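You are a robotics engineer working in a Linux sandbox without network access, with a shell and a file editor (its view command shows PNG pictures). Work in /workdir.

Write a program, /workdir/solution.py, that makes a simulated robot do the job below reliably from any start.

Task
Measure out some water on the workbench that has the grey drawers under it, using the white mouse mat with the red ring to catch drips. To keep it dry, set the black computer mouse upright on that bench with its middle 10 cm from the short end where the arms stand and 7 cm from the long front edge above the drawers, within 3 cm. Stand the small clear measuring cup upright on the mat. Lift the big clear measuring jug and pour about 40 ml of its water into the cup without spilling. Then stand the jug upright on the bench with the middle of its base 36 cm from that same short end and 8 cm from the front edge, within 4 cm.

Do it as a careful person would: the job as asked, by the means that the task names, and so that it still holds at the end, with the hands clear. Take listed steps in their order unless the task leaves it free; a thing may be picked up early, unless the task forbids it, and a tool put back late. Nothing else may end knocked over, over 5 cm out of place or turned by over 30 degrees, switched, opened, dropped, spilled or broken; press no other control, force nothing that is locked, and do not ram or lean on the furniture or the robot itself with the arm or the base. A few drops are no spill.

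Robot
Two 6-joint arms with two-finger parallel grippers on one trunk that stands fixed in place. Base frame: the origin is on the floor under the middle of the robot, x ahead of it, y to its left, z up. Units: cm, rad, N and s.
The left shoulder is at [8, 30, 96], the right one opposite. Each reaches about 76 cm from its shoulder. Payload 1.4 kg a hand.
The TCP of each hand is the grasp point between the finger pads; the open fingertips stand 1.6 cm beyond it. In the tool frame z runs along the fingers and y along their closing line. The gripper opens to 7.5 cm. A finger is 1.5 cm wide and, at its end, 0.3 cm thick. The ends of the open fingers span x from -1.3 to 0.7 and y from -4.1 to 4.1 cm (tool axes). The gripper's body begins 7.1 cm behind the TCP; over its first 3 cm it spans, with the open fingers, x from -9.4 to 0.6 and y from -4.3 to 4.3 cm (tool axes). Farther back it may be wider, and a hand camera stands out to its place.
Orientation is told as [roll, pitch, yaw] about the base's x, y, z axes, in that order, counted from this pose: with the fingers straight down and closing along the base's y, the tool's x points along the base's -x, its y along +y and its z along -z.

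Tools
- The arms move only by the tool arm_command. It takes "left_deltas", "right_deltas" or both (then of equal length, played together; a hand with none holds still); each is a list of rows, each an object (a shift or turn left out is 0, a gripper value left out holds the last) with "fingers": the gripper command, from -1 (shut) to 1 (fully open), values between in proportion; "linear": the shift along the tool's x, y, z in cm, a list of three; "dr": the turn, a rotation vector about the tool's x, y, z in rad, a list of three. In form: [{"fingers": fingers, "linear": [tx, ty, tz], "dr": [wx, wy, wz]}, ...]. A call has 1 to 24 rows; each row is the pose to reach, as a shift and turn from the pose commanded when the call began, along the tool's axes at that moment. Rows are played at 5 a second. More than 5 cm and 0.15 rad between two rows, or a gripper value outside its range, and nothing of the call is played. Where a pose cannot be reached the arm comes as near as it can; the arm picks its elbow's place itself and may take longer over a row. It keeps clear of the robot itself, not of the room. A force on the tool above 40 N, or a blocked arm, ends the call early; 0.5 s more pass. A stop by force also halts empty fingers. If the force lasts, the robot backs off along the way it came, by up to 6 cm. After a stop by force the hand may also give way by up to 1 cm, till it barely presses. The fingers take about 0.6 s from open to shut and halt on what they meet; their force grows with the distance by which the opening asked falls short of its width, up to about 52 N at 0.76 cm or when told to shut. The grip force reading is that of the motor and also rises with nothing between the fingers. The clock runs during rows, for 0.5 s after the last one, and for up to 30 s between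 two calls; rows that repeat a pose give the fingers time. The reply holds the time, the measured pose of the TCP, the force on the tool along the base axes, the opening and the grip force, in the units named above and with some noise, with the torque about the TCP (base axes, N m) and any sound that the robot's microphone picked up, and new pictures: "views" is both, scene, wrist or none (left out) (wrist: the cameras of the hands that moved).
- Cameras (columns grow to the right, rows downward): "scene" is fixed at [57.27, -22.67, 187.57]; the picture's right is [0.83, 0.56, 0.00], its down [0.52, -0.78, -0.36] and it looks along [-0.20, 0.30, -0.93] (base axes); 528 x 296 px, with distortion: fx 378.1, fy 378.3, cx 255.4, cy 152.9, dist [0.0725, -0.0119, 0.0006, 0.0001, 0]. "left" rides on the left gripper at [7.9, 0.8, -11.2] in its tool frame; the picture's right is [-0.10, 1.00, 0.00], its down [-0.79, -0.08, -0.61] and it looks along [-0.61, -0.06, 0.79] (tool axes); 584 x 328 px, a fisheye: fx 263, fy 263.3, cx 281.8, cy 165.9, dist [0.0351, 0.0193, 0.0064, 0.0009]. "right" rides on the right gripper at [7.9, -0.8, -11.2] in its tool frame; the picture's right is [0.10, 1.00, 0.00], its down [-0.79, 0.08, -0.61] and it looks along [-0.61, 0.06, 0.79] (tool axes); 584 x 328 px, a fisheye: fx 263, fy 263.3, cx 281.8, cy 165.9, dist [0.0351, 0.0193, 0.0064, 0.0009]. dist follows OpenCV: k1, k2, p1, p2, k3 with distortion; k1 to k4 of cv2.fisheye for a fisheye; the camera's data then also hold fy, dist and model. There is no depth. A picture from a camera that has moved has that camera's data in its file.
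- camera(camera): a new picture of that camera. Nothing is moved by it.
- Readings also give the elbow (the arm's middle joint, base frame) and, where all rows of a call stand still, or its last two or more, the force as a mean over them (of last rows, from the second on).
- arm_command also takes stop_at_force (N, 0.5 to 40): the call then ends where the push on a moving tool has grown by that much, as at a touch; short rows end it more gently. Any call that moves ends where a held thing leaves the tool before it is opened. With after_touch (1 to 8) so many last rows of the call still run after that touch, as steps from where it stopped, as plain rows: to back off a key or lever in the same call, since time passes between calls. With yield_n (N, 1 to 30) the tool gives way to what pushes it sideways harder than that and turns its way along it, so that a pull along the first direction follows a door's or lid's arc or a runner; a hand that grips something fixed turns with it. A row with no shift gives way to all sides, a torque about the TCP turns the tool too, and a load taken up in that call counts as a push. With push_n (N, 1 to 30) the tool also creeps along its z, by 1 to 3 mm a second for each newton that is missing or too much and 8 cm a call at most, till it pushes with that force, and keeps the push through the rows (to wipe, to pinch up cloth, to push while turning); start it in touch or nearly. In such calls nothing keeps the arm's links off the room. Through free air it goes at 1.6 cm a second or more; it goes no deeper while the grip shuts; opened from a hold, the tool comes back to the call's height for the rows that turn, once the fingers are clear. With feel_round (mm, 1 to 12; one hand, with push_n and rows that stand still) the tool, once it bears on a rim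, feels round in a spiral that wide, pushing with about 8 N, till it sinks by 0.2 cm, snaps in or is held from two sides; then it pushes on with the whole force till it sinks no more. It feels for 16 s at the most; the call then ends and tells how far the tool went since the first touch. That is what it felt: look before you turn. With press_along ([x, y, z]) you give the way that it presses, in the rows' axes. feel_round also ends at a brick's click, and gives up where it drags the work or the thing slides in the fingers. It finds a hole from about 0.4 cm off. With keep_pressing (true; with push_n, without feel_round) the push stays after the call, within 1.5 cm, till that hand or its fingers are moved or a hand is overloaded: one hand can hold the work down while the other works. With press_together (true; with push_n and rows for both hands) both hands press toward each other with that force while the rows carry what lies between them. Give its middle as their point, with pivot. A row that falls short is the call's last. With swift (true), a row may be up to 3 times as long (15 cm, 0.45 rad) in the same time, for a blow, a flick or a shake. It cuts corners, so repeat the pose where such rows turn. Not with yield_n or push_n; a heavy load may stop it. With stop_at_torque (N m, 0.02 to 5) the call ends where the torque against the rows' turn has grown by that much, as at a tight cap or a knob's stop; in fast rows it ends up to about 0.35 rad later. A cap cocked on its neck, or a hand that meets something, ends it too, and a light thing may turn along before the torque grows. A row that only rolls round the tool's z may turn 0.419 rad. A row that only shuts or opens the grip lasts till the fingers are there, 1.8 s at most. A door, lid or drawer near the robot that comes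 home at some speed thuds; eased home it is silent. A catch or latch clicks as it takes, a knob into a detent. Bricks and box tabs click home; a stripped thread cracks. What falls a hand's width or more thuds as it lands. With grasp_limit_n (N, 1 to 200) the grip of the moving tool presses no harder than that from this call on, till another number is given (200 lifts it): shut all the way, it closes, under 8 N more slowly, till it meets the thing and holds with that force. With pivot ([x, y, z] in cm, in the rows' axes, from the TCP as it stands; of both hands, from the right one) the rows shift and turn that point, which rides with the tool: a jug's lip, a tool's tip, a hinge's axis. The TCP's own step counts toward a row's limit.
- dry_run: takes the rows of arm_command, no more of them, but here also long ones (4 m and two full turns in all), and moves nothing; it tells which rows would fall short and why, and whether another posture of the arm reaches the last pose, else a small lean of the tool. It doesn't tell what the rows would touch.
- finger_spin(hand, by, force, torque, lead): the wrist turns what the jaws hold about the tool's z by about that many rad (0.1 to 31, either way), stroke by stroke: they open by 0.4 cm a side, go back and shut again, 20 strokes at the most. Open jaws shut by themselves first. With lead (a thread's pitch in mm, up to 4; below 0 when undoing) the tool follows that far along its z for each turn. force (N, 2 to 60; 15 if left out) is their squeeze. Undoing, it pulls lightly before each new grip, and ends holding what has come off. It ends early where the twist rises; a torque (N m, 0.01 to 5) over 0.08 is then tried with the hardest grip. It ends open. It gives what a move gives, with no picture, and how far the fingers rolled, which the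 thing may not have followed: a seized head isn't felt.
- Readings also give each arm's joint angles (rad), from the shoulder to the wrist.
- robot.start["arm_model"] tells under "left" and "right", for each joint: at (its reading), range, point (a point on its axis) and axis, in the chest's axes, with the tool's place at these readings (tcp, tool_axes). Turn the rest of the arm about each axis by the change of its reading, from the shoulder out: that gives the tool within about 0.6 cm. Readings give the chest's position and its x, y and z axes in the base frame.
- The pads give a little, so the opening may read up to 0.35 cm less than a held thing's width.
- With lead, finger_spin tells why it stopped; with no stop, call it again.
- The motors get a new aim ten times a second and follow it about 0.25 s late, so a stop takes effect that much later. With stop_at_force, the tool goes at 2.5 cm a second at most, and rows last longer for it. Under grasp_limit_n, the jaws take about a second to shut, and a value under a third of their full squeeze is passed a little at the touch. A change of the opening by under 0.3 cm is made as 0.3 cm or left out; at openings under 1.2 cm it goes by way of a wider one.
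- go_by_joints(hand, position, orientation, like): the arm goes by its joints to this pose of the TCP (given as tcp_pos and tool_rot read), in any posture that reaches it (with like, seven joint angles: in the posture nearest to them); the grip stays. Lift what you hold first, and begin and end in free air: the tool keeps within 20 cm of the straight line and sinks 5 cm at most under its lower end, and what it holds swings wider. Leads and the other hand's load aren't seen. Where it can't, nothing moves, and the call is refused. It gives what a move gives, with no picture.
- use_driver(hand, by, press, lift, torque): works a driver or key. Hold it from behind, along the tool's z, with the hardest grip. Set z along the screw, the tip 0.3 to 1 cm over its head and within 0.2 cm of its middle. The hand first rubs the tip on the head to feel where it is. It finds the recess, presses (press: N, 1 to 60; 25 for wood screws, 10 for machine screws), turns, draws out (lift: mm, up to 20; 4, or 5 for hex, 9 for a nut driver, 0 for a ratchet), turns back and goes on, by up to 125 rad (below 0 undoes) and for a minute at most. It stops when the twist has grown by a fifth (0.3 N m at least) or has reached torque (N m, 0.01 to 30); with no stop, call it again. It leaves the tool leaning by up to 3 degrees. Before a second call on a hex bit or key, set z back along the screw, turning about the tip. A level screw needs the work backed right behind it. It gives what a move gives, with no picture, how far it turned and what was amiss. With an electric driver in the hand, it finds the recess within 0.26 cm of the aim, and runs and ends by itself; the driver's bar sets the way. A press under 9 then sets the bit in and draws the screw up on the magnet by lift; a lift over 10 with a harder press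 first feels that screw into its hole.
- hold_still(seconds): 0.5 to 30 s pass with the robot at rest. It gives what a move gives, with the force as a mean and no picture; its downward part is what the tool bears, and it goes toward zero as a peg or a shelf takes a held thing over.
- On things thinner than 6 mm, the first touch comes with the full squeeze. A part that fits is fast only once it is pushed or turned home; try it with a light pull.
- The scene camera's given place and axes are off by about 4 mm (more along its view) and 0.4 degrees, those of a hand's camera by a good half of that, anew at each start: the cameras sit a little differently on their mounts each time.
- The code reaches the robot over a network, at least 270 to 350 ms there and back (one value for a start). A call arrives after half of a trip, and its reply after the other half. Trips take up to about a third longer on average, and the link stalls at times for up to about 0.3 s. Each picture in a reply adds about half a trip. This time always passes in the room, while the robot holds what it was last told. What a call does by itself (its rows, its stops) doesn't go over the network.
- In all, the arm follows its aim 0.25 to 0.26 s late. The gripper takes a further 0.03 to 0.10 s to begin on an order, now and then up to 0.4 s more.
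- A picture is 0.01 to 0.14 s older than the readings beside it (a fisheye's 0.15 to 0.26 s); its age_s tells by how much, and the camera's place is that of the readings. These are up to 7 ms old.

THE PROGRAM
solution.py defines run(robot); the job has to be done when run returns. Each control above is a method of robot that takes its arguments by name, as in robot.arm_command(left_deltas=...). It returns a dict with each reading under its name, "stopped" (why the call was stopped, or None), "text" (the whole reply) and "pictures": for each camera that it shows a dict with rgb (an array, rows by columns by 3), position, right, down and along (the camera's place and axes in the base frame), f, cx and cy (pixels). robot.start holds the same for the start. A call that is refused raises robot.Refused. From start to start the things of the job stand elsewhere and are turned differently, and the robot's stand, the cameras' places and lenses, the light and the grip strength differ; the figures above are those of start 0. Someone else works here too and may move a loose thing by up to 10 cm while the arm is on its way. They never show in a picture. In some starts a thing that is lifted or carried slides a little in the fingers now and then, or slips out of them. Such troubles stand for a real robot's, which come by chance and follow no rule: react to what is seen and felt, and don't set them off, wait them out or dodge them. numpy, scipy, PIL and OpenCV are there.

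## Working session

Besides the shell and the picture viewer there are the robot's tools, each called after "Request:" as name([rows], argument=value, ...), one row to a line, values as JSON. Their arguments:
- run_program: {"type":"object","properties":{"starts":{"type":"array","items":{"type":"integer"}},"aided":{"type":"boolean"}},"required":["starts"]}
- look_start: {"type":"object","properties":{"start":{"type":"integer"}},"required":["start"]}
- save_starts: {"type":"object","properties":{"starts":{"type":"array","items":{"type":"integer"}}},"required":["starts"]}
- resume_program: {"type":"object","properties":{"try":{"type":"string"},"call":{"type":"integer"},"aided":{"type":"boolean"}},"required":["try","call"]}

Start 0 reads:
time: 0.0
left_tcp_pos: [30.69, 30.0, 88.46]
left_tool_rot: [0.007, -0.007, -0.011]
left_force: [0.1, -0.7, 0.7]
left_torque: [0.01, 0.0, 0.03]
left_finger_gap: 7.5
left_grasp_force: 0.1
left_joint angles: [0.005, 0.138, 0.0, 2.065, 0.934, 1.578, -0.005]
left_elbow: [11.59, 30.01, 122.2]
right_tcp_pos: [30.53, -30.02, 88.43]
right_tool_rot: [0.005, 0.0, -0.001]
right_force: [-0.9, -0.3, -0.6]
right_torque: [0.04, 0.01, 0.0]
right_finger_gap: 7.5
right_grasp_force: 0.0
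right_joint angles: [-0.005, 0.138, 0.0, 2.066, 0.937, 1.566, -0.003]
right_elbow: [11.6, -30.03, 122.22]
chest position: [0.01, -0.01, 96.01]
chest axes: [[1.0, 0.0, 0.0], [0.0, 1.0, 0.0], [0.0, 0.0, 1.0]]
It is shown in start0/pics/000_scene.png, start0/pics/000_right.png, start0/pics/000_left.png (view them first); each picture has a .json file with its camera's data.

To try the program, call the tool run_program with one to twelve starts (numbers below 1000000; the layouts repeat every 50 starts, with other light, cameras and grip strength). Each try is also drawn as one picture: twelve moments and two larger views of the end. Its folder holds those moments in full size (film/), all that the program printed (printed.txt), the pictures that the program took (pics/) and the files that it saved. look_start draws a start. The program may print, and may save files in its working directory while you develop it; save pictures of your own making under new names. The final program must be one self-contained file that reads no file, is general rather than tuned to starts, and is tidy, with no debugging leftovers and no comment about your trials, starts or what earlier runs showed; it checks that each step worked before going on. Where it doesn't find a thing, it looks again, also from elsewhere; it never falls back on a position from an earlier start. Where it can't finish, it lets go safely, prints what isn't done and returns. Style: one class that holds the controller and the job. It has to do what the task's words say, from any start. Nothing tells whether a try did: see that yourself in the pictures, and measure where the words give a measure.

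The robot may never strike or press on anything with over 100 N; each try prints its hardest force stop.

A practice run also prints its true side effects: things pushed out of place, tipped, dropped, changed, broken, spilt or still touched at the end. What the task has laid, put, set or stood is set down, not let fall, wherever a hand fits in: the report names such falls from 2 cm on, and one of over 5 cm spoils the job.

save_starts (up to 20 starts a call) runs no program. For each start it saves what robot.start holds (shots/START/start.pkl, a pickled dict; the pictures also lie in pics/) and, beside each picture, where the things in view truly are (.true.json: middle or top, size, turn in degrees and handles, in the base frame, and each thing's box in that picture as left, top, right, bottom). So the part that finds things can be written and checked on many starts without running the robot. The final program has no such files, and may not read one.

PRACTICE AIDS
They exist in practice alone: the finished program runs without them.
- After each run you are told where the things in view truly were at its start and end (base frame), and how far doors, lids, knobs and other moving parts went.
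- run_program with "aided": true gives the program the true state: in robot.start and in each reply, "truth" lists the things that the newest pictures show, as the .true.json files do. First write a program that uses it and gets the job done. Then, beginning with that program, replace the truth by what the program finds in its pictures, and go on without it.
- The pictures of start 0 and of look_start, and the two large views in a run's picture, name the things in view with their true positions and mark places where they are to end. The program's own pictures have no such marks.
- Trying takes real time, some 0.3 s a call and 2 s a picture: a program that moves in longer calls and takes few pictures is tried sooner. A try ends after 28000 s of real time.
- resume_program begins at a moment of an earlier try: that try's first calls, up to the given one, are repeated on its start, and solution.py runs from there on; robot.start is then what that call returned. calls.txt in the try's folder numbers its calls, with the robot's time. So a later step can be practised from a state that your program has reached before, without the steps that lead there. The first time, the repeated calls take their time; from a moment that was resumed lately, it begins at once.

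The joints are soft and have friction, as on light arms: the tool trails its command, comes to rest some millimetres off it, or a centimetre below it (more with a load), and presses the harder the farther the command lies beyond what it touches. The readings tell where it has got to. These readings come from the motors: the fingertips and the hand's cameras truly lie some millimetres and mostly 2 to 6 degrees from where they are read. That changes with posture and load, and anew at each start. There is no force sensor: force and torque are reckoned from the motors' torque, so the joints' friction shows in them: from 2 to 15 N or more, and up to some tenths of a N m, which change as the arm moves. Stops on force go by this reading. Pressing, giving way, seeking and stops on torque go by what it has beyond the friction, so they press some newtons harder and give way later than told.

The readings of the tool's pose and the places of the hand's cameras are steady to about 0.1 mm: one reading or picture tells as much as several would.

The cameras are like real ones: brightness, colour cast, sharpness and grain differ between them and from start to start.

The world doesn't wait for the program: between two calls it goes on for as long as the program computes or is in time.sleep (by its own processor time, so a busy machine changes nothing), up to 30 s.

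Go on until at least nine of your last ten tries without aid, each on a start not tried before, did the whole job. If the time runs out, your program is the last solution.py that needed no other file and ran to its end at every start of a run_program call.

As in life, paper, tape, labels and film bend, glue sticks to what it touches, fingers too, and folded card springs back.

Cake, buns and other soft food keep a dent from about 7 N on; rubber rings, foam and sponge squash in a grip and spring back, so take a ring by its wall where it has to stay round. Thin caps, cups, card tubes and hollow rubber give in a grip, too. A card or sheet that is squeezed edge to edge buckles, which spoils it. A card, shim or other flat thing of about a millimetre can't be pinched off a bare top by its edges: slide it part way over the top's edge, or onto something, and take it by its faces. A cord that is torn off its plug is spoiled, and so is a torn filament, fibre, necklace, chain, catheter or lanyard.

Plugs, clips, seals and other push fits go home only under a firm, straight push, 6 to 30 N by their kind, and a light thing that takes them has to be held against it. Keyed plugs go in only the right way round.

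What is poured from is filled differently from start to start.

```bash
cd /workdir; ls -laR . | head -50; cat start0/pics/*.json; nproc; free -g; python3 -c "import cv2, numpy, scipy; print(cv2.__version__, numpy.__version__, scipy.__version__)"; python3 --version
```

```text
.:
total 16
drwxr-xr-x  4 agent agent 4096 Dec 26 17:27 .
drwxr-xr-x 22 root  root  4096 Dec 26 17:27 ..
drwxr-xr-x  2 agent agent 4096 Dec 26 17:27 pics
drwxr-xr-x  3 agent agent 4096 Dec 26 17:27 start0

./pics:
total 8
drwxr-xr-x 2 agent agent 4096 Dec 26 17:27 .
drwxr-xr-x 4 agent agent 4096 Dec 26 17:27 ..

./start0:
total 12
drwxr-xr-x 3 agent agent 4096 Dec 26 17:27 .
drwxr-xr-x 4 agent agent 4096 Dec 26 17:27 ..
drwxr-xr-x 2 agent agent 4096 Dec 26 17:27 pics

./start0/pics:
total 876
drwxr-xr-x 2 agent agent   4096 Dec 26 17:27 .
drwxr-xr-x 3 agent agent   4096 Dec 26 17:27 ..
-rw-r--r-- 1 agent agent    271 Jan  1  1970 000_left.json
-rw-r--r-- 1 agent agent 321270 Jan  1  1970 000_left.png
-rw-r--r-- 1 agent agent    267 Jan  1  1970 000_right.json
-rw-r--r-- 1 agent agent 264916 Jan  1  1970 000_right.png
-rw-r--r-- 1 agent agent    274 Jan  1  1970 000_scene.json
-rw-r--r-- 1 agent agent 284623 Jan  1  1970 000_scene.png
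{"position": [22.64, 30.71, 99.67], "right": [0.1051, 0.9944, 0.0068], "down": [0.7823, -0.0869, 0.6167], "along": [0.6139, -0.0596, -0.7871], "f": 263.0, "cx": 281.8, "cy": 165.9, "fy": 263.3, "dist": [0.0351, 0.0193, 0.0064, 0.0009], "model": "fisheye", "age_s": 0.195}{"position": [22.62, -30.94, 99.66], "right": [-0.0988, 0.9951, 0.005], "down": [0.7864, 0.075, 0.6131], "along": [0.6097, 0.0645, -0.79], "f": 263.0, "cx": 281.8, "cy": 165.9, "fy": 263.3, "dist": [0.0351, 0.0193, 0.0064, 0.0009], "model": "fisheye", "age_s": 0.204}{"position": [57.27, -22.67, 187.57], "right": [0.8309, 0.5564, 0.0], "down": [0.5191, -0.7752, -0.3601], "along": [-0.2004, 0.2992, -0.9329], "f": 378.1, "cx": 255.4, "cy": 152.9, "fy": 378.3, "dist": [0.0725, -0.0119, 0.0006, 0.0001, 0], "model": "radial", "age_s": 0.042}2
               total        used        free      shared  buff/cache   available
Mem:               3           0           3           0           0           3
Swap:              0           0           0
4.12.0 2.3.5 1.16.1
Python 3.13.15
```

View /workdir/start0/pics/000_scene.png

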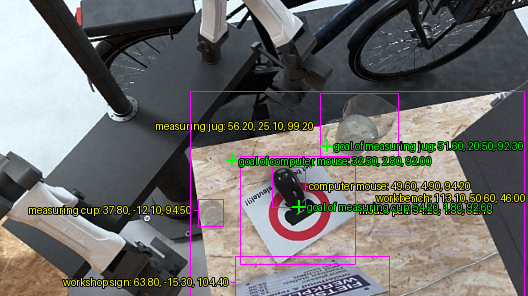

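View /workdir/start0/pics/000_right.png

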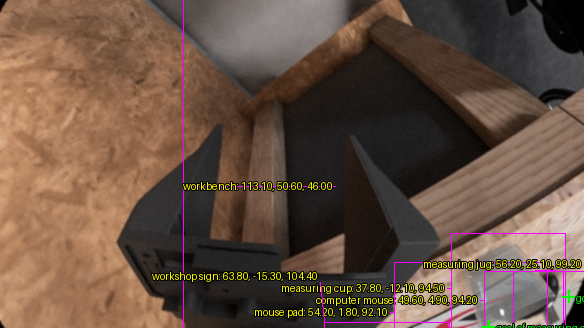

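View /workdir/start0/pics/000_left.png

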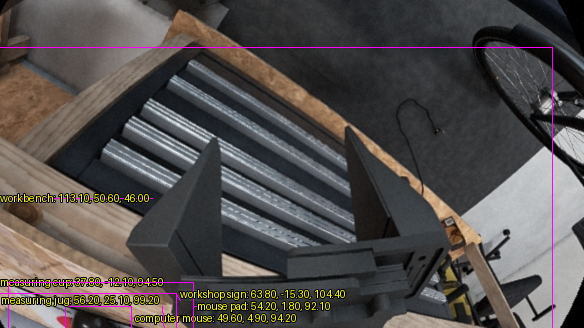

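Request:
save_starts(starts=[0,1,2,3,4,5,6,7,8,9,10,11,12,13,14,15,16,17,18,19])

```text
shots/0: start.pkl, pics/000_scene.true.json, pics/000_right.true.json, pics/000_left.true.json
shots/1: start.pkl, pics/000_scene.true.json, pics/000_right.true.json, pics/000_left.true.json
shots/2: start.pkl, pics/000_scene.true.json, pics/000_right.true.json, pics/000_left.true.json
shots/3: start.pkl, pics/000_scene.true.json, pics/000_right.true.json, pics/000_left.true.json
shots/4: start.pkl, pics/000_scene.true.json, pics/000_right.true.json, pics/000_left.true.json
shots/5: start.pkl, pics/000_scene.true.json, pics/000_right.true.json, pics/000_left.true.json
shots/6: start.pkl, pics/000_scene.true.json, pics/000_right.true.json, pics/000_left.true.json
shots/7: start.pkl, pics/000_scene.true.json, pics/000_right.true.json, pics/000_left.true.json
shots/8: start.pkl, pics/000_scene.true.json, pics/000_right.true.json, pics/000_left.true.json
shots/9: start.pkl, pics/000_scene.true.json, pics/000_right.true.json, pics/000_left.true.json
shots/10: start.pkl, pics/000_scene.true.json, pics/000_right.true.json, pics/000_left.true.json
shots/11: start.pkl, pics/000_scene.true.json, pics/000_right.true.json, pics/000_left.true.json
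shots/12: start.pkl, pics/000_scene.true.json, pics/000_right.true.json, pics/000_left.true.json
shots/13: start.pkl, pics/000_scene.true.json, pics/000_right.true.json, pics/000_left.true.json
shots/14: start.pkl, pics/000_scene.true.json, pics/000_right.true.json, pics/000_left.true.json
shots/15: start.pkl, pics/000_scene.true.json, pics/000_right.true.json, pics/000_left.true.json
shots/16: start.pkl, pics/000_scene.true.json, pics/000_right.true.json, pics/000_left.true.json
shots/17: start.pkl, pics/000_scene.true.json, pics/000_right.true.json, pics/000_left.true.json
shots/18: start.pkl, pics/000_scene.true.json, pics/000_right.true.json, pics/000_left.true.json
shots/19: start.pkl, pics/000_scene.true.json, pics/000_right.true.json, pics/000_left.true.json
```

Request:
look_start(start=1)

```text
time: 0.0
left_tcp_pos: [30.66, 30.01, 88.5]
left_tool_rot: [0.005, -0.003, -0.009]
left_force: [-0.4, -0.6, 0.2]
left_torque: [0.01, -0.05, 0.02]
left_finger_gap: 7.49
left_grasp_force: 0.0
left_joint angles: [0.005, 0.138, 0.0, 2.065, 0.935, 1.576, -0.003]
left_elbow: [11.59, 29.99, 122.18]
right_tcp_pos: [30.3, -30.04, 88.44]
right_tool_rot: [0.004, 0.012, -0.002]
right_force: [-0.1, 0.3, 0.2]
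right_torque: [0.01, 0.01, 0.03]
right_finger_gap: 7.49
right_grasp_force: 0.2
right_joint angles: [-0.005, 0.141, 0.0, 2.066, 0.946, 1.567, -0.003]
right_elbow: [11.68, -30.02, 122.11]
chest position: [-0.01, 0.02, 96.01]
chest axes: [[1.0, 0.0, 0.0], [0.0, 1.0, 0.0], [0.0, 0.0, 1.0]]
pictures: runs/002_start1/pics/000_scene.png, runs/002_start1/pics/000_right.png, runs/002_start1/pics/000_left.png
```

Request:
save_starts(starts=[20,21,22,23,24,25,26,27,28,29,30,31,32,33,34,35,36,37,38,39])

```text
shots/20: start.pkl, pics/000_scene.true.json, pics/000_right.true.json, pics/000_left.true.json
shots/21: start.pkl, pics/000_scene.true.json, pics/000_right.true.json, pics/000_left.true.json
shots/22: start.pkl, pics/000_scene.true.json, pics/000_right.true.json, pics/000_left.true.json
shots/23: start.pkl, pics/000_scene.true.json, pics/000_right.true.json, pics/000_left.true.json
shots/24: start.pkl, pics/000_scene.true.json, pics/000_right.true.json, pics/000_left.true.json
shots/25: start.pkl, pics/000_scene.true.json, pics/000_right.true.json, pics/000_left.true.json
shots/26: start.pkl, pics/000_scene.true.json, pics/000_right.true.json, pics/000_left.true.json
shots/27: start.pkl, pics/000_scene.true.json, pics/000_right.true.json, pics/000_left.true.json
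shots/28: start.pkl, pics/000_scene.true.json, pics/000_right.true.json, pics/000_left.true.json
shots/29: start.pkl, pics/000_scene.true.json, pics/000_right.true.json, pics/000_left.true.json
shots/30: start.pkl, pics/000_scene.true.json, pics/000_right.true.json, pics/000_left.true.json
shots/31: start.pkl, pics/000_scene.true.json, pics/000_right.true.json, pics/000_left.true.json
shots/32: start.pkl, pics/000_scene.true.json, pics/000_right.true.json, pics/000_left.true.json
shots/33: start.pkl, pics/000_scene.true.json, pics/000_right.true.json, pics/000_left.true.json
shots/34: start.pkl, pics/000_scene.true.json, pics/000_right.true.json, pics/000_left.true.json
shots/35: start.pkl, pics/000_scene.true.json, pics/000_right.true.json, pics/000_left.true.json
shots/36: start.pkl, pics/000_scene.true.json, pics/000_right.true.json, pics/000_left.true.json
shots/37: start.pkl, pics/000_scene.true.json, pics/000_right.true.json, pics/000_left.true.json
shots/38: start.pkl, pics/000_scene.true.json, pics/000_right.true.json, pics/000_left.true.json
shots/39: start.pkl, pics/000_scene.true.json, pics/000_right.true.json, pics/000_left.true.json
```

```bash
cd /workdir; ls -R shots/0 runs; cat shots/0/pics/000_scene.true.json; python3 -c "
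import pickle
s=pickle.load(open('shots/0/start.pkl','rb'))
for k,v in s.items():
    if k=='pictures':
        for c,p in v.items(): print(c,{a:(b if a!='rgb' else b.shape) for a,b in p.items()})
    else: print(k,repr(v))
"
```

```text
runs:
002_start1

runs/002_start1:
pics

runs/002_start1/pics:
000_left.json
000_left.png
000_right.json
000_right.png
000_scene.json
000_scene.png

shots/0:
pics
start.pkl

shots/0/pics:
000_left.json
000_left.png
000_left.true.json
000_right.json
000_right.png
000_right.true.json
000_scene.json
000_scene.png
000_scene.true.json
{"time_s": 0.0, "things": [{"name": "computer mouse", "centre": [49.6, 4.9, 94.2], "size": [5.8, 10.5, 3.8], "yaw": -117.0, "tilt": 0, "foot_top_z": [92.3, 96.0], "box": [272, 167, 305, 207]}, {"name": "workbench right end", "top": [36.1, 4.9, 92.0], "size": [24.0, 10.0], "yaw": -135.0}, {"name": "measuring cup", "centre": [37.8, -12.1, 94.5], "size": [6.2, 6.0, 5.0], "yaw": -133.0, "tilt": 0, "foot_top_z": [92.0, 97.0], "box": [198, 199, 223, 226]}, {"name": "mouse pad", "centre": [54.2, 1.8, 92.1], "size": [23.7, 18.7, 0.3], "yaw": -115.0, "tilt": 0, "foot_top_z": [92.0, 92.3], "box": [240, 156, 355, 264]}, {"name": "measuring jug", "centre": [56.2, 25.1, 99.2], "size": [17.3, 12.0, 14.5], "yaw": -135.0, "tilt": 0, "foot_top_z": [92.0, 106.5], "handles": [[50.6, 19.4, 100.0]], "box": [320, 93, 398, 157]}, {"name": "workbench", "centre": [113.1, 50.6, 46.0], "size": [201.4, 61.4, 92.0], "yaw": -135.0, "tilt": 0, "foot_top_z": [0.0, 92.0], "box": [190, 91, 524, 311]}, {"name": "workshop sign", "centre": [63.8, -15.3, 104.4], "size": [26.2, 0.3, 26.2], "yaw": -132.0, "tilt": 19, "foot_top_z": [92.0, 116.8], "box": [235, 256, 389, 307]}]}stopped None
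text 'time: 0.0\nleft_tcp_pos: [30.69, 30.0, 88.46]\nleft_tool_rot: [0.007, -0.007, -0.011]\nleft_force: [0.1, -0.7, 0.7]\nleft_torque: [0.01, 0.0, 0.03]\nleft_finger_gap: 7.5\nleft_grasp_force: 0.1\nleft_joint angles: [0.005, 0.138, 0.0, 2.065, 0.934, 1.578, -0.005]\nleft_elbow: [11.59, 30.01, 122.2]\nright_tcp_pos: [30.53, -30.02, 88.43]\nright_tool_rot: [0.005, 0.0, -0.001]\nright_force: [-0.9, -0.3, -0.6]\nright_torque: [0.04, 0.01, 0.0]\nright_finger_gap: 7.5\nright_grasp_force: 0.0\nright_joint angles: [-0.005, 0.138, 0.0, 2.066, 0.937, 1.566, -0.003]\nright_elbow: [11.6, -30.03, 122.22]\nchest position: [0.01, -0.01, 96.01]\nchest axes: [[1.0, 0.0, 0.0], [0.0, 1.0, 0.0], [0.0, 0.0, 1.0]]'
time 0.0
left_tcp_pos [30.69, 30.0, 88.46]
left_tool_rot [0.007, -0.007, -0.011]
left_force [0.1, -0.7, 0.7]
left_torque [0.01, 0.0, 0.03]
left_finger_gap 7.5
left_grasp_force 0.1
left_joint angles [0.005, 0.138, 0.0, 2.065, 0.934, 1.578, -0.005]
left_elbow [11.59, 30.01, 122.2]
right_tcp_pos [30.53, -30.02, 88.43]
right_tool_rot [0.005, 0.0, -0.001]
right_force [-0.9, -0.3, -0.6]
right_torque [0.04, 0.01, 0.0]
right_finger_gap 7.5
right_grasp_force 0.0
right_joint angles [-0.005, 0.138, 0.0, 2.066, 0.937, 1.566, -0.003]
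right_elbow [11.6, -30.03, 122.22]
chest position [0.01, -0.01, 96.01]
chest axes [[1.0, 0.0, 0.0], [0.0, 1.0, 0.0], [0.0, 0.0, 1.0]]
scene {'position': array([ 57.27, -22.67, 187.57]), 'right': array([0.8309, 0.5564, 0.    ]), 'down': array([ 0.5191, -0.7752, -0.3601]), 'along': array([-0.2004,  0.2992, -0.9329]), 'f': 378.1, 'cx': 255.4, 'cy': 152.9, 'fy': 378.3, 'dist': array([ 0.0725, -0.0119,  0.0006,  0.0001,  0.    ]), 'model': 'radial', 'age_s': 0.042, 'rgb': (296, 528, 3)}
right {'position': array([ 22.62, -30.94,  99.66]), 'right': array([-0.0988,  0.9951,  0.005 ]), 'down': array([0.7864, 0.075 , 0.6131]), 'along': array([ 0.6097,  0.0645, -0.79  ]), 'f': 263.0, 'cx': 281.8, 'cy': 165.9, 'fy': 263.3, 'dist': array([0.0351, 0.0193, 0.0064, 0.0009]), 'model': 'fisheye', 'age_s': 0.204, 'rgb': (328, 584, 3)}
left {'position': array([22.64, 30.71, 99.67]), 'right': array([0.1051, 0.9944, 0.0068]), 'down': array([ 0.7823, -0.0869,  0.6167]), 'along': array([ 0.6139, -0.0596, -0.7871]), 'f': 263.0, 'cx': 281.8, 'cy': 165.9, 'fy': 263.3, 'dist': array([0.0351, 0.0193, 0.0064, 0.0009]), 'model': 'fisheye', 'age_s': 0.195, 'rgb': (328, 584, 3)}
arm_model {'left': {'at': [0.00489, 0.13736, 0.0, 2.06455, 0.93323, 1.57743, -0.00506], 'range': [[-2.58309, 3.01942], [-1.53589, 2.05949], [0.0, 0.0], [0.03491, 3.05433], [-1.53589, 1.53589], [0.03491, 3.10669], [-2.05949, 2.05949]], 'point': [[6.0, 30.0, -4.09], [8.0, 29.99, 0.0], [8.0, 29.99, 0.0], [11.61, 29.97, 26.15], [34.93, 29.86, 16.54], [38.93, 29.84, 9.17], [35.01, 29.88, 5.61]], 'axis': [[0.0, 0.0, -1.0], [0.0049, 1.0, 0.0], [0.0, 0.0, 0.0], [0.0049, 1.0, 0.0], [0.0049, 1.0, 0.0], [1.0, -0.0049, 0.0066], [-0.0066, -0.0066, 1.0]], 'slides': [False, False, False, False, False, False, False], 'tcp': [30.69, 30.01, -7.52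], 'tool_axes': [[-0.9999, 0.0099, -0.0066], [0.0098, 0.9999, 0.0067], [0.0066, 0.0066, -1.0]]}, 'right': {'at': [-0.00489, 0.13771, 0.0, 2.06682, 0.93654, 1.56486, -0.00384], 'range': [[-2.58309, 3.01942], [-1.53589, 2.05949], [0.0, 0.0], [0.03491, 3.05433], [-1.53589, 1.53589], [0.03491, 3.10669], [-2.05949, 2.05949]], 'point': [[6.0, -30.0, -4.09], [8.0, -30.01, 0.0], [8.0, -30.01, 0.0], [11.62, -30.02, 26.15], [34.92, -30.14, 16.48], [38.87, -30.16, 9.08], [34.93, -30.12, 5.55]], 'axis': [[0.0, 0.0, 1.0], [0.0049, 1.0, 0.0], [0.0, 0.0, 0.0], [0.0049, 1.0, 0.0], [0.0049, 1.0, 0.0], [-1.0, 0.0049, -0.0006], [0.0006, 0.006, -1.0]], 'slides': [False, False, False, False, False, False, False], 'tcp': [30.53, -30.04, -7.55], 'tool_axes': [[-1.0, 0.0011, -0.0006], [0.0011, 1.0, 0.006], [0.0006, 0.006, -1.0]]}}
```

Request:
save_starts(starts=[40,41,42,43,44,45,46,47,48,49,50,51,52,53,54,55,56,57,58,59])

```text
shots/40: start.pkl, pics/000_scene.true.json, pics/000_right.true.json, pics/000_left.true.json
shots/41: start.pkl, pics/000_scene.true.json, pics/000_right.true.json, pics/000_left.true.json
shots/42: start.pkl, pics/000_scene.true.json, pics/000_right.true.json, pics/000_left.true.json
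shots/43: start.pkl, pics/000_scene.true.json, pics/000_right.true.json, pics/000_left.true.json
shots/44: start.pkl, pics/000_scene.true.json, pics/000_right.true.json, pics/000_left.true.json
shots/45: start.pkl, pics/000_scene.true.json, pics/000_right.true.json, pics/000_left.true.json
shots/46: start.pkl, pics/000_scene.true.json, pics/000_right.true.json, pics/000_left.true.json
shots/47: start.pkl, pics/000_scene.true.json, pics/000_right.true.json, pics/000_left.true.json
shots/48: start.pkl, pics/000_scene.true.json, pics/000_right.true.json, pics/000_left.true.json
shots/49: start.pkl, pics/000_scene.true.json, pics/000_right.true.json, pics/000_left.true.json
shots/50: start.pkl, pics/000_scene.true.json, pics/000_right.true.json, pics/000_left.true.json
shots/51: start.pkl, pics/000_scene.true.json, pics/000_right.true.json, pics/000_left.true.json
shots/52: start.pkl, pics/000_scene.true.json, pics/000_right.true.json, pics/000_left.true.json
shots/53: start.pkl, pics/000_scene.true.json, pics/000_right.true.json, pics/000_left.true.json
shots/54: start.pkl, pics/000_scene.true.json, pics/000_right.true.json, pics/000_left.true.json
shots/55: start.pkl, pics/000_scene.true.json, pics/000_right.true.json, pics/000_left.true.json
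shots/56: start.pkl, pics/000_scene.true.json, pics/000_right.true.json, pics/000_left.true.json
shots/57: start.pkl, pics/000_scene.true.json, pics/000_right.true.json, pics/000_left.true.json
shots/58: start.pkl, pics/000_scene.true.json, pics/000_right.true.json, pics/000_left.true.json
shots/59: start.pkl, pics/000_scene.true.json, pics/000_right.true.json, pics/000_left.true.json
```

```bash
cd /workdir; python3 -c "
import pickle,json,numpy as np
for i in range(40):
    s=pickle.load(open(f'shots/{i}/start.pkl','rb'))
    t={x['name']:x for x in json.load(open(f'shots/{i}/pics/000_scene.true.json'))['things']}
    print(i,'cam',s['pictures']['scene']['position'],s['pictures']['scene']['along'],s['pictures']['scene']['f'])
    for n,x in t.items():
        print('    ',n,x.get('centre',x.get('top')),x['size'],x['yaw'],x.get('handles',''))
" | head -150
```

```text
0 cam [ 57.27 -22.67 187.57] [-0.2004  0.2992 -0.9329] 378.1
     computer mouse [49.6, 4.9, 94.2] [5.8, 10.5, 3.8] -117.0 
     workbench right end [36.1, 4.9, 92.0] [24.0, 10.0] -135.0 
     measuring cup [37.8, -12.1, 94.5] [6.2, 6.0, 5.0] -133.0 
     mouse pad [54.2, 1.8, 92.1] [23.7, 18.7, 0.3] -115.0 
     measuring jug [56.2, 25.1, 99.2] [17.3, 12.0, 14.5] -135.0 [[50.6, 19.4, 100.0]]
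     workbench [113.1, 50.6, 46.0] [201.4, 61.4, 92.0] -135.0 
     workshop sign [63.8, -15.3, 104.4] [26.2, 0.3, 26.2] -132.0 
1 cam [ 60.14 -18.83 188.31] [-0.2141  0.2683 -0.9393] 385.0
     computer mouse [49.6, 4.9, 94.2] [5.8, 10.5, 3.8] -117.0 
     workbench right end [36.1, 4.9, 92.0] [24.0, 10.0] -135.0 
     measuring cup [41.6, -12.3, 94.5] [6.2, 6.0, 5.0] -179.0 
     mouse pad [54.2, 1.8, 92.1] [23.7, 18.7, 0.3] -115.0 
     measuring jug [56.2, 25.1, 99.2] [17.3, 12.0, 14.5] -135.0 [[50.6, 19.4, 100.0]]
     workbench [113.1, 50.6, 46.0] [201.4, 61.4, 92.0] -135.0 
     workshop sign [63.8, -15.3, 104.4] [26.2, 0.3, 26.2] -132.0 
2 cam [ 41.95  -3.46 193.4 ] [-0.1188  0.1464 -0.9821] 304.8
     computer mouse [49.6, 4.9, 94.2] [5.8, 10.5, 3.8] -117.0 
     workbench right end [36.1, 4.9, 92.0] [24.0, 10.0] -135.0 
     measuring cup [38.1, -9.4, 94.5] [6.2, 6.0, 5.0] -11.0 
     mouse pad [54.2, 1.8, 92.1] [23.7, 18.7, 0.3] -115.0 
     measuring jug [56.2, 25.1, 99.2] [17.3, 12.0, 14.5] -135.0 [[50.6, 19.4, 100.0]]
     workbench [113.1, 50.6, 46.0] [201.4, 61.4, 92.0] -135.0 
     workshop sign [63.8, -15.3, 104.4] [26.2, 0.3, 26.2] -132.0 Traceback (most recent call last):
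  File "<string>", line 8, in <module>
    print('    ',n,x.get('centre',x.get('top')),x['size'],x['yaw'],x.get('handles',''))
                                                ~^^^^^^^^
KeyError: 'size'
```

```bash
cd /workdir; python3 -c "
import pickle,json,numpy as np
names=set()
for i in range(60):
    s=pickle.load(open(f'shots/{i}/start.pkl','rb'))
    t={x['name']:x for x in json.load(open(f'shots/{i}/pics/000_scene.true.json'))['things']}
    names|=set(t)
    f=lambda n:(t[n].get('centre',t[n].get('top'))[:2],t[n]['yaw']) if n in t else None
    print(i,s['pictures']['scene']['position'],s['pictures']['scene']['f'],'B',f('workbench'),'M',f('computer mouse'),'C',f('measuring cup'),'P',f('mouse pad'),'J',f('measuring jug'),'S',f('workshop sign'))
print(names)
"; cat shots/3/pics/000_scene.true.json
```

```text
0 [ 57.27 -22.67 187.57] 378.1 B ([113.1, 50.6], -135.0) M ([49.6, 4.9], -117.0) C ([37.8, -12.1], -133.0) P ([54.2, 1.8], -115.0) J ([56.2, 25.1], -135.0) S ([63.8, -15.3], -132.0)
1 [ 60.14 -18.83 188.31] 385.0 B ([113.1, 50.6], -135.0) M ([49.6, 4.9], -117.0) C ([41.6, -12.3], -179.0) P ([54.2, 1.8], -115.0) J ([56.2, 25.1], -135.0) S ([63.8, -15.3], -132.0)
2 [ 41.95  -3.46 193.4 ] 304.8 B ([113.1, 50.6], -135.0) M ([49.6, 4.9], -117.0) C ([38.1, -9.4], -11.0) P ([54.2, 1.8], -115.0) J ([56.2, 25.1], -135.0) S ([63.8, -15.3], -132.0)
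3 [ 21.62  11.32 191.36] 353.6 B ([113.1, 50.6], -135.0) M ([49.6, 4.9], -117.0) C ([42.8, -17.0], -178.0) P ([54.2, 1.8], -115.0) J ([55.0, 24.8], 53.0) S ([63.8, -15.3], -132.0)
4 [ 19.01   9.44 185.52] 327.8 B ([113.1, 43.5], -135.0) M ([49.6, -2.2], -117.0) C ([43.4, -25.0], 171.0) P ([54.2, -5.3], -115.0) J ([56.2, 18.1], -135.0) S ([63.8, -22.3], -132.0)
5 [ 35.87   3.48 195.01] 289.0 B ([113.1, 50.6], -135.0) M ([49.6, 4.9], -117.0) C ([37.8, -9.1], 164.0) P ([54.2, 1.8], -115.0) J ([58.0, 27.4], -129.0) S ([63.8, -15.3], -132.0)
6 [ 41.5   17.44 196.18] 372.6 B ([113.1, 50.6], -135.0) M ([49.6, 4.9], -117.0) C ([43.0, -15.3], 68.0) P ([54.2, 1.8], -115.0) J ([60.2, 30.4], 43.0) S ([63.8, -15.3], -132.0)
7 [ 44.43  13.41 193.49] 259.6 B ([113.1, 50.6], -135.0) M ([49.6, 4.9], -117.0) C ([42.1, -16.7], 77.0) P ([54.2, 1.8], -115.0) J ([56.2, 25.1], -135.0) S ([63.8, -15.3], -132.0)
8 [ 16.5   10.26 190.18] 353.9 B ([113.1, 50.6], -135.0) M ([49.6, 4.9], -117.0) C ([42.0, -13.9], 126.0) P ([54.2, 1.8], -115.0) J ([56.2, 25.1], -135.0) S ([63.8, -15.3], -132.0)
9 [ 18.34 -12.85 188.68] 307.4 B ([113.1, 50.6], -135.0) M ([49.6, 4.9], -117.0) C ([38.7, -10.5], 107.0) P ([54.2, 1.8], -115.0) J ([56.2, 25.1], -135.0) S ([63.8, -15.3], -132.0)
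10 [ 58.49  16.52 191.47] 310.9 B ([113.1, 50.6], -135.0) M ([49.6, 4.9], -117.0) C ([40.3, -14.1], -28.0) P ([54.2, 1.8], -115.0) J ([56.2, 25.1], -135.0) S ([63.8, -15.3], -132.0)
11 [ 50.86   8.75 194.13] 382.8 B ([113.1, 50.6], -135.0) M ([49.6, 4.9], -117.0) C ([40.7, -14.2], 8.0) P ([54.2, 1.8], -115.0) J ([57.2, 26.6], -132.0) S ([63.8, -15.3], -132.0)
12 [ 40.27 -21.33 191.59] 318.2 B ([113.1, 50.6], -135.0) M ([49.6, 4.9], -117.0) C ([45.5, -16.3], 5.0) P ([54.2, 1.8], -115.0) J ([61.6, 31.0], 43.0) S ([63.8, -15.3], -132.0)
13 [ 64.74  11.81 193.25] 360.5 B ([113.1, 50.6], -135.0) M ([49.6, 4.9], -117.0) C ([38.7, -13.2], 15.0) P ([54.2, 1.8], -115.0) J ([61.2, 28.8], -134.0) S ([63.8, -15.3], -132.0)
14 [ 57.76 -21.73 187.81] 380.8 B ([113.1, 50.6], -135.0) M ([49.6, 4.9], -117.0) C ([39.9, -10.5], 93.0) P ([54.2, 1.8], -115.0) J ([56.2, 25.1], -135.0) S ([63.8, -15.3], -132.0)
15 [ 34.31 -16.17 190.83] 351.9 B ([113.1, 50.6], -135.0) M ([49.6, 4.9], -117.0) C ([42.5, -16.6], 28.0) P ([54.2, 1.8], -115.0) J ([56.2, 25.1], -135.0) S ([63.8, -15.3], -132.0)
16 [  0.86 -14.05 220.1 ] 399.7 B ([113.1, 50.6], -135.0) M ([49.6, 4.9], -117.0) C ([45.1, -16.1], -116.0) P ([54.2, 1.8], -115.0) J ([56.2, 25.1], -135.0) S ([63.8, -15.3], -132.0)
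17 [ 14.4    6.43 189.64] 346.7 B ([113.1, 50.6], -135.0) M ([49.6, 4.9], -117.0) C ([37.8, -10.7], -15.0) P ([54.2, 1.8], -115.0) J ([55.2, 25.5], 44.0) S ([63.8, -15.3], -132.0)
18 [ 17.81  -2.01 190.26] 304.4 B ([113.1, 50.6], -135.0) M ([49.6, 4.9], -117.0) C ([42.9, -16.4], -106.0) P ([54.2, 1.8], -115.0) J ([56.2, 25.1], -135.0) S ([63.8, -15.3], -132.0)
19 [ 11.64  -5.83 225.06] 399.7 B ([113.1, 50.6], -135.0) M ([49.6, 4.9], -117.0) C ([37.8, -9.1], 14.0) P ([54.2, 1.8], -115.0) J ([59.7, 29.4], -141.0) S ([63.8, -15.3], -132.0)
20 [ 23.5 -11.6 190.3] 289.7 B ([113.1, 50.6], -135.0) M ([49.6, 4.9], -117.0) C ([37.3, -10.0], -145.0) P ([54.2, 1.8], -115.0) J ([56.2, 25.1], -135.0) S ([63.8, -15.3], -132.0)
21 [ 36.53  25.09 193.14] 339.9 B ([113.1, 50.6], -135.0) M ([49.6, 4.9], -117.0) C ([38.9, -13.4], 22.0) P ([54.2, 1.8], -115.0) J ([58.1, 27.1], -132.0) S ([63.8, -15.3], -132.0)
22 [ 21.05   8.53 190.59] 305.5 B ([113.1, 43.5], -135.0) M ([49.6, -2.2], -117.0) C ([38.0, -18.5], -81.0) P ([54.2, -5.3], -115.0) J ([64.0, 26.0], 37.0) S ([63.8, -22.3], -132.0)
23 [ 17.69  -6.69 189.77] 300.5 B ([113.1, 50.6], -135.0) M ([49.6, 4.9], -117.0) C ([40.5, -11.8], -26.0) P ([54.2, 1.8], -115.0) J ([56.2, 25.1], -135.0) S ([63.8, -15.3], -132.0)
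24 [ 52.22   2.73 193.32] 367.3 B ([113.1, 50.6], -135.0) M ([49.6, 4.9], -117.0) C ([41.9, -12.7], 141.0) P ([54.2, 1.8], -115.0) J ([56.2, 25.1], -135.0) S ([63.8, -15.3], -132.0)
25 [ 54.16  31.67 188.92] 300.7 B ([113.1, 50.6], -135.0) M ([49.6, 4.9], -117.0) C ([38.0, -7.1], -130.0) P ([54.2, 1.8], -115.0) J ([56.2, 25.1], -135.0) S ([63.8, -15.3], -132.0)
26 [ 18.88  25.65 188.54] 399.7 B ([113.1, 50.6], -135.0) M ([49.6, 4.9], -117.0) C ([41.0, -14.8], 18.0) P ([54.2, 1.8], -115.0) J ([56.2, 25.1], -135.0) S ([63.8, -15.3], -132.0)
27 [ 17.03   2.88 190.58] 319.9 B ([113.1, 50.6], -135.0) M ([49.6, 4.9], -117.0) C ([46.2, -17.5], 172.0) P ([54.2, 1.8], -115.0) J ([56.2, 26.2], 36.0) S ([63.8, -15.3], -132.0)
28 [ 53.77   4.08 193.02] 335.3 B ([113.1, 50.6], -135.0) M ([49.6, 4.9], -117.0) C ([38.3, -8.3], -147.0) P ([54.2, 1.8], -115.0) J ([56.2, 25.1], -135.0) S ([63.8, -15.3], -132.0)
29 [ 48.45   0.89 194.88] 390.8 B ([113.1, 50.6], -135.0) M ([49.6, 4.9], -117.0) C ([43.6, -15.1], -153.0) P ([54.2, 1.8], -115.0) J ([57.7, 27.4], -125.0) S ([63.8, -15.3], -132.0)
30 [ 22.59  28.45 190.45] 399.7 B ([113.1, 50.6], -135.0) M ([49.6, 4.9], -117.0) C ([37.5, -8.3], 51.0) P ([54.2, 1.8], -115.0) J ([61.9, 30.6], 39.0) S ([63.8, -15.3], -132.0)
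31 [ 20.2   32.99 187.69] 399.7 B ([113.1, 50.6], -135.0) M ([49.6, 4.9], -117.0) C ([39.0, -10.1], -35.0) P ([54.2, 1.8], -115.0) J ([57.9, 26.3], -135.0) S ([63.8, -15.3], -132.0)
32 [ 19.19  21.91 189.37] 399.7 B ([113.1, 50.6], -135.0) M ([49.6, 4.9], -117.0) C ([41.0, -12.3], 35.0) P ([54.2, 1.8], -115.0) J ([56.2, 25.1], -135.0) S ([63.8, -15.3], -132.0)
33 [ 41.11 -23.48 188.79] 357.6 B ([113.1, 50.6], -135.0) M ([49.6, 4.9], -117.0) C ([39.4, -10.4], 169.0) P ([54.2, 1.8], -115.0) J ([56.2, 25.1], -135.0) S ([63.8, -15.3], -132.0)
34 [ 52.57   2.18 193.22] 335.5 B ([113.1, 50.6], -135.0) M ([49.6, 4.9], -117.0) C ([43.8, -18.4], 55.0) P ([54.2, 1.8], -115.0) J ([56.2, 25.1], -135.0) S ([63.8, -15.3], -132.0)
35 [ 52.15 -10.51 193.06] 389.7 B ([113.1, 50.6], -135.0) M ([49.6, 4.9], -117.0) C ([42.4, -15.5], 94.0) P ([54.2, 1.8], -115.0) J ([57.5, 27.7], -127.0) S ([63.8, -15.3], -132.0)
36 [ 16.65  -9.58 188.9 ] 306.4 B ([113.1, 50.6], -135.0) M ([49.6, 4.9], -117.0) C ([41.6, -15.1], -59.0) P ([54.2, 1.8], -115.0) J ([56.2, 25.1], -135.0) S ([63.8, -15.3], -132.0)
37 [ 20.18  -6.74 190.19] 318.9 B ([113.1, 50.6], -135.0) M ([49.6, 4.9], -117.0) C ([41.8, -14.2], 11.0) P ([54.2, 1.8], -115.0) J ([54.6, 24.1], 38.0) S ([63.8, -15.3], -132.0)
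38 [ 41.82  -4.2  192.47] 308.3 B ([113.1, 50.6], -135.0) M ([49.6, 4.9], -117.0) C ([37.1, -9.8], -138.0) P ([54.2, 1.8], -115.0) J ([53.0, 24.1], -134.0) S ([63.8, -15.3], -132.0)
39 [ 51.32 -22.83 186.31] 340.3 B ([113.1, 43.5], -135.0) M ([49.6, -2.2], -117.0) C ([36.8, -15.5], 135.0) P ([54.2, -5.3], -115.0) J ([56.2, 18.1], -135.0) S ([63.8, -22.3], -132.0)
40 [ 60.72 -18.14 188.2 ] 383.6 B ([113.1, 50.6], -135.0) M ([49.6, 4.9], -117.0) C ([43.0, -14.6], 125.0) P ([54.2, 1.8], -115.0) J ([56.2, 25.1], -135.0) S ([63.8, -15.3], -132.0)
41 [ 63.61 -21.41 186.41] 381.6 B ([113.1, 50.6], -135.0) M ([49.6, 4.9], -117.0) C ([40.6, -11.6], -7.0) P ([54.2, 1.8], -115.0) J ([56.2, 25.1], -135.0) S ([63.8, -15.3], -132.0)
42 [ 55.15   8.87 192.67] 399.7 B ([113.1, 50.6], -135.0) M ([49.6, 4.9], -117.0) C ([40.9, -13.2], -108.0) P ([54.2, 1.8], -115.0) J ([55.0, 25.0], 51.0) S ([63.8, -15.3], -132.0)
43 [ 48.68  -2.67 193.05] 399.7 B ([113.1, 50.6], -135.0) M ([49.6, 4.9], -117.0) C ([46.5, -17.1], 54.0) P ([54.2, 1.8], -115.0) J ([56.2, 25.1], -135.0) S ([63.8, -15.3], -132.0)
44 [ 36.76  -8.65 194.38] 272.1 B ([113.1, 50.6], -135.0) M ([49.6, 4.9], -117.0) C ([43.0, -16.7], 88.0) P ([54.2, 1.8], -115.0) J ([60.6, 30.9], -132.0) S ([63.8, -15.3], -132.0)
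45 [ 22.06  14.55 191.28] 371.0 B ([113.1, 50.6], -135.0) M ([49.6, 4.9], -117.0) C ([38.1, -11.2], 12.0) P ([54.2, 1.8], -115.0) J ([56.2, 25.1], -135.0) S ([63.8, -15.3], -132.0)
46 [ 55.16  31.84 192.54] 258.1 B ([113.1, 50.6], -135.0) M ([49.6, 4.9], -117.0) C ([43.6, -17.0], 38.0) P ([54.2, 1.8], -115.0) J ([61.7, 30.9], 40.0) S ([63.8, -15.3], -132.0)
47 [ 39.27 -23.35 188.79] 363.2 B ([113.1, 50.6], -135.0) M ([49.6, 4.9], -117.0) C ([40.8, -14.1], -147.0) P ([54.2, 1.8], -115.0) J ([55.3, 24.1], -142.0) S ([63.8, -15.3], -132.0)
48 [  9.52  -1.3  189.48] 301.1 B ([113.1, 50.6], -135.0) M ([49.6, 4.9], -117.0) C ([42.4, -15.9], 83.0) P ([54.2, 1.8], -115.0) J ([60.1, 30.5], 49.0) S ([63.8, -15.3], -132.0)
49 [ 43.65  15.03 193.48] 333.7 B ([113.1, 50.6], -135.0) M ([49.6, 4.9], -117.0) C ([43.3, -17.5], 154.0) P ([54.2, 1.8], -115.0) J ([56.2, 25.1], -135.0) S ([63.8, -15.3], -132.0)
50 [ 16.89  19.22 189.2 ] 387.7 B ([113.1, 50.6], -135.0) M ([49.6, 4.9], -117.0) C ([37.8, -12.1], -133.0) P ([54.2, 1.8], -115.0) J ([56.2, 25.1], -135.0) S ([63.8, -15.3], -132.0)
51 [ 27.09 -10.15 191.24] 361.9 B ([113.1, 50.6], -135.0) M ([49.6, 4.9], -117.0) C ([41.6, -12.3], -179.0) P ([54.2, 1.8], -115.0) J ([56.2, 25.1], -135.0) S ([63.8, -15.3], -132.0)
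52 [ 55.43  -6.55 191.85] 398.2 B ([113.1, 50.6], -135.0) M ([49.6, 4.9], -117.0) C ([38.1, -9.4], -11.0) P ([54.2, 1.8], -115.0) J ([56.2, 25.1], -135.0) S ([63.8, -15.3], -132.0)
53 [ 31.89  15.15 192.65] 399.7 B ([113.1, 50.6], -135.0) M ([49.6, 4.9], -117.0) C ([42.8, -17.0], -178.0) P ([54.2, 1.8], -115.0) J ([55.0, 24.8], 53.0) S ([63.8, -15.3], -132.0)
54 [ 32.79 -12.45 188.34] 336.8 B ([113.1, 43.5], -135.0) M ([49.6, -2.2], -117.0) C ([43.4, -25.0], 171.0) P ([54.2, -5.3], -115.0) J ([56.2, 18.1], -135.0) S ([63.8, -22.3], -132.0)
55 [ 15.15  15.25 190.65] 371.3 B ([113.1, 50.6], -135.0) M ([49.6, 4.9], -117.0) C ([37.8, -9.1], 164.0) P ([54.2, 1.8], -115.0) J ([58.0, 27.4], -129.0) S ([63.8, -15.3], -132.0)
56 [ 17.67  -3.55 192.18] 287.1 B ([113.1, 50.6], -135.0) M ([49.6, 4.9], -117.0) C ([43.0, -15.3], 68.0) P ([54.2, 1.8], -115.0) J ([60.2, 30.4], 43.0) S ([63.8, -15.3], -132.0)
57 [ 67.93  18.78 188.83] 323.4 B ([113.1, 50.6], -135.0) M ([49.6, 4.9], -117.0) C ([42.1, -16.7], 77.0) P ([54.2, 1.8], -115.0) J ([56.2, 25.1], -135.0) S ([63.8, -15.3], -132.0)
58 [ 10.7   41.57 219.35] 399.7 B ([113.1, 50.6], -135.0) M ([49.6, 4.9], -117.0) C ([42.0, -13.9], 126.0) P ([54.2, 1.8], -115.0) J ([56.2, 25.1], -135.0) S ([63.8, -15.3], -132.0)
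59 [ 19.33  11.93 190.84] 361.9 B ([113.1, 50.6], -135.0) M ([49.6, 4.9], -117.0) C ([38.7, -10.5], 107.0) P ([54.2, 1.8], -115.0) J ([56.2, 25.1], -135.0) S ([63.8, -15.3], -132.0)
{'workbench right end', 'degreaser can', 'gear shifter', 'workshop sign', 'measuring cup', 'measuring jug', 'second chest drawer', 'rear brake lever', 'top chest drawer', 'vice handle', 'mouse pad', 'computer mouse', 'workbench'}
{"time_s": 0.0, "things": [{"name": "computer mouse", "centre": [49.6, 4.9, 94.2], "size": [5.8, 10.5, 3.8], "yaw": -117.0, "tilt": 0, "foot_top_z": [92.3, 96.0], "box": [246, 92, 271, 128]}, {"name": "workbench right end", "top": [36.1, 4.9, 92.0], "size": [24.0, 10.0], "yaw": -135.0}, {"name": "measuring cup", "centre": [42.8, -17.0, 94.5], "size": [6.2, 6.0, 5.0], "yaw": -178.0, "tilt": 0, "foot_top_z": [92.0, 97.0], "box": [330, 102, 354, 126]}, {"name": "mouse pad", "centre": [54.2, 1.8, 92.1], "size": [23.7, 18.7, 0.3], "yaw": -115.0, "tilt": 0, "foot_top_z": [92.0, 92.3], "box": [220, 56, 312, 132]}, {"name": "measuring jug", "centre": [55.0, 24.8, 99.2], "size": [17.3, 12.0, 14.5], "yaw": 53.0, "tilt": 0, "foot_top_z": [92.0, 106.5], "handles": [[59.9, 31.2, 100.0]], "box": [148, 70, 210, 126]}, {"name": "workbench", "centre": [113.1, 50.6, 46.0], "size": [201.4, 61.4, 92.0], "yaw": -135.0, "tilt": 0, "foot_top_z": [0.0, 92.0], "box": [-27, -6, 406, 209]}, {"name": "degreaser can", "centre": [60.1, -26.5, 101.4], "size": [6.6, 6.6, 18.8], "yaw": -75.0, "tilt": 0, "foot_top_z": [92.0, 110.8], "box": [362, 27, 387, 65]}, {"name": "workshop sign", "centre": [63.8, -15.3, 104.4], "size": [26.2, 0.3, 26.2], "yaw": -132.0, "tilt": 19, "foot_top_z": [92.0, 116.8], "box": [270, -2, 396, 85]}, {"name": "vice handle", "centre": [-4.0, -50.6, 96.1], "handles": [[-8.7, -45.5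, 96.1]], "moves": "turns", "axis": [0.71, 0.71, 0.0], "pivot": [-5.4, -52.1, 96.1], "now": 3960.0, "shut_open": [0.0, 6300.0], "box": [496, 227, 538, 300]}]}
```

```bash
cd /workdir; mkdir -p work; cat > work/mont.py <<'E'
import pickle,sys,numpy as np,cv2
def mont(ims,cols,scale=1.0,labels=None):
    ims=[cv2.resize(i,None,fx=scale,fy=scale,interpolation=cv2.INTER_CUBIC if scale>1 else cv2.INTER_AREA) for i in ims]
    h=max(i.shape[0] for i in ims); w=max(i.shape[1] for i in ims)
    rows=(len(ims)+cols-1)//cols
    out=np.zeros((rows*h,cols*w,3),np.uint8)
    for k,i in enumerate(ims):
        i=np.ascontiguousarray(i)
        if labels: cv2.putText(i,str(labels[k]),(3,16),0,0.55,(255,255,0),2)
        out[k//cols*h:k//cols*h+i.shape[0],k%cols*w:k%cols*w+i.shape[1]]=i
    return out
def save(p,im): cv2.imwrite(p,im[...,::-1])
if __name__=='__main__':
    for b in range(5):
        ids=range(b*12,b*12+12)
        save(f'work/m{b}.png',mont([pickle.load(open(f'shots/{i}/start.pkl','rb'))['pictures']['scene']['rgb'] for i in ids],3,1,list(ids)))
E
python3 work/mont.py
```

```text
(no output)
```

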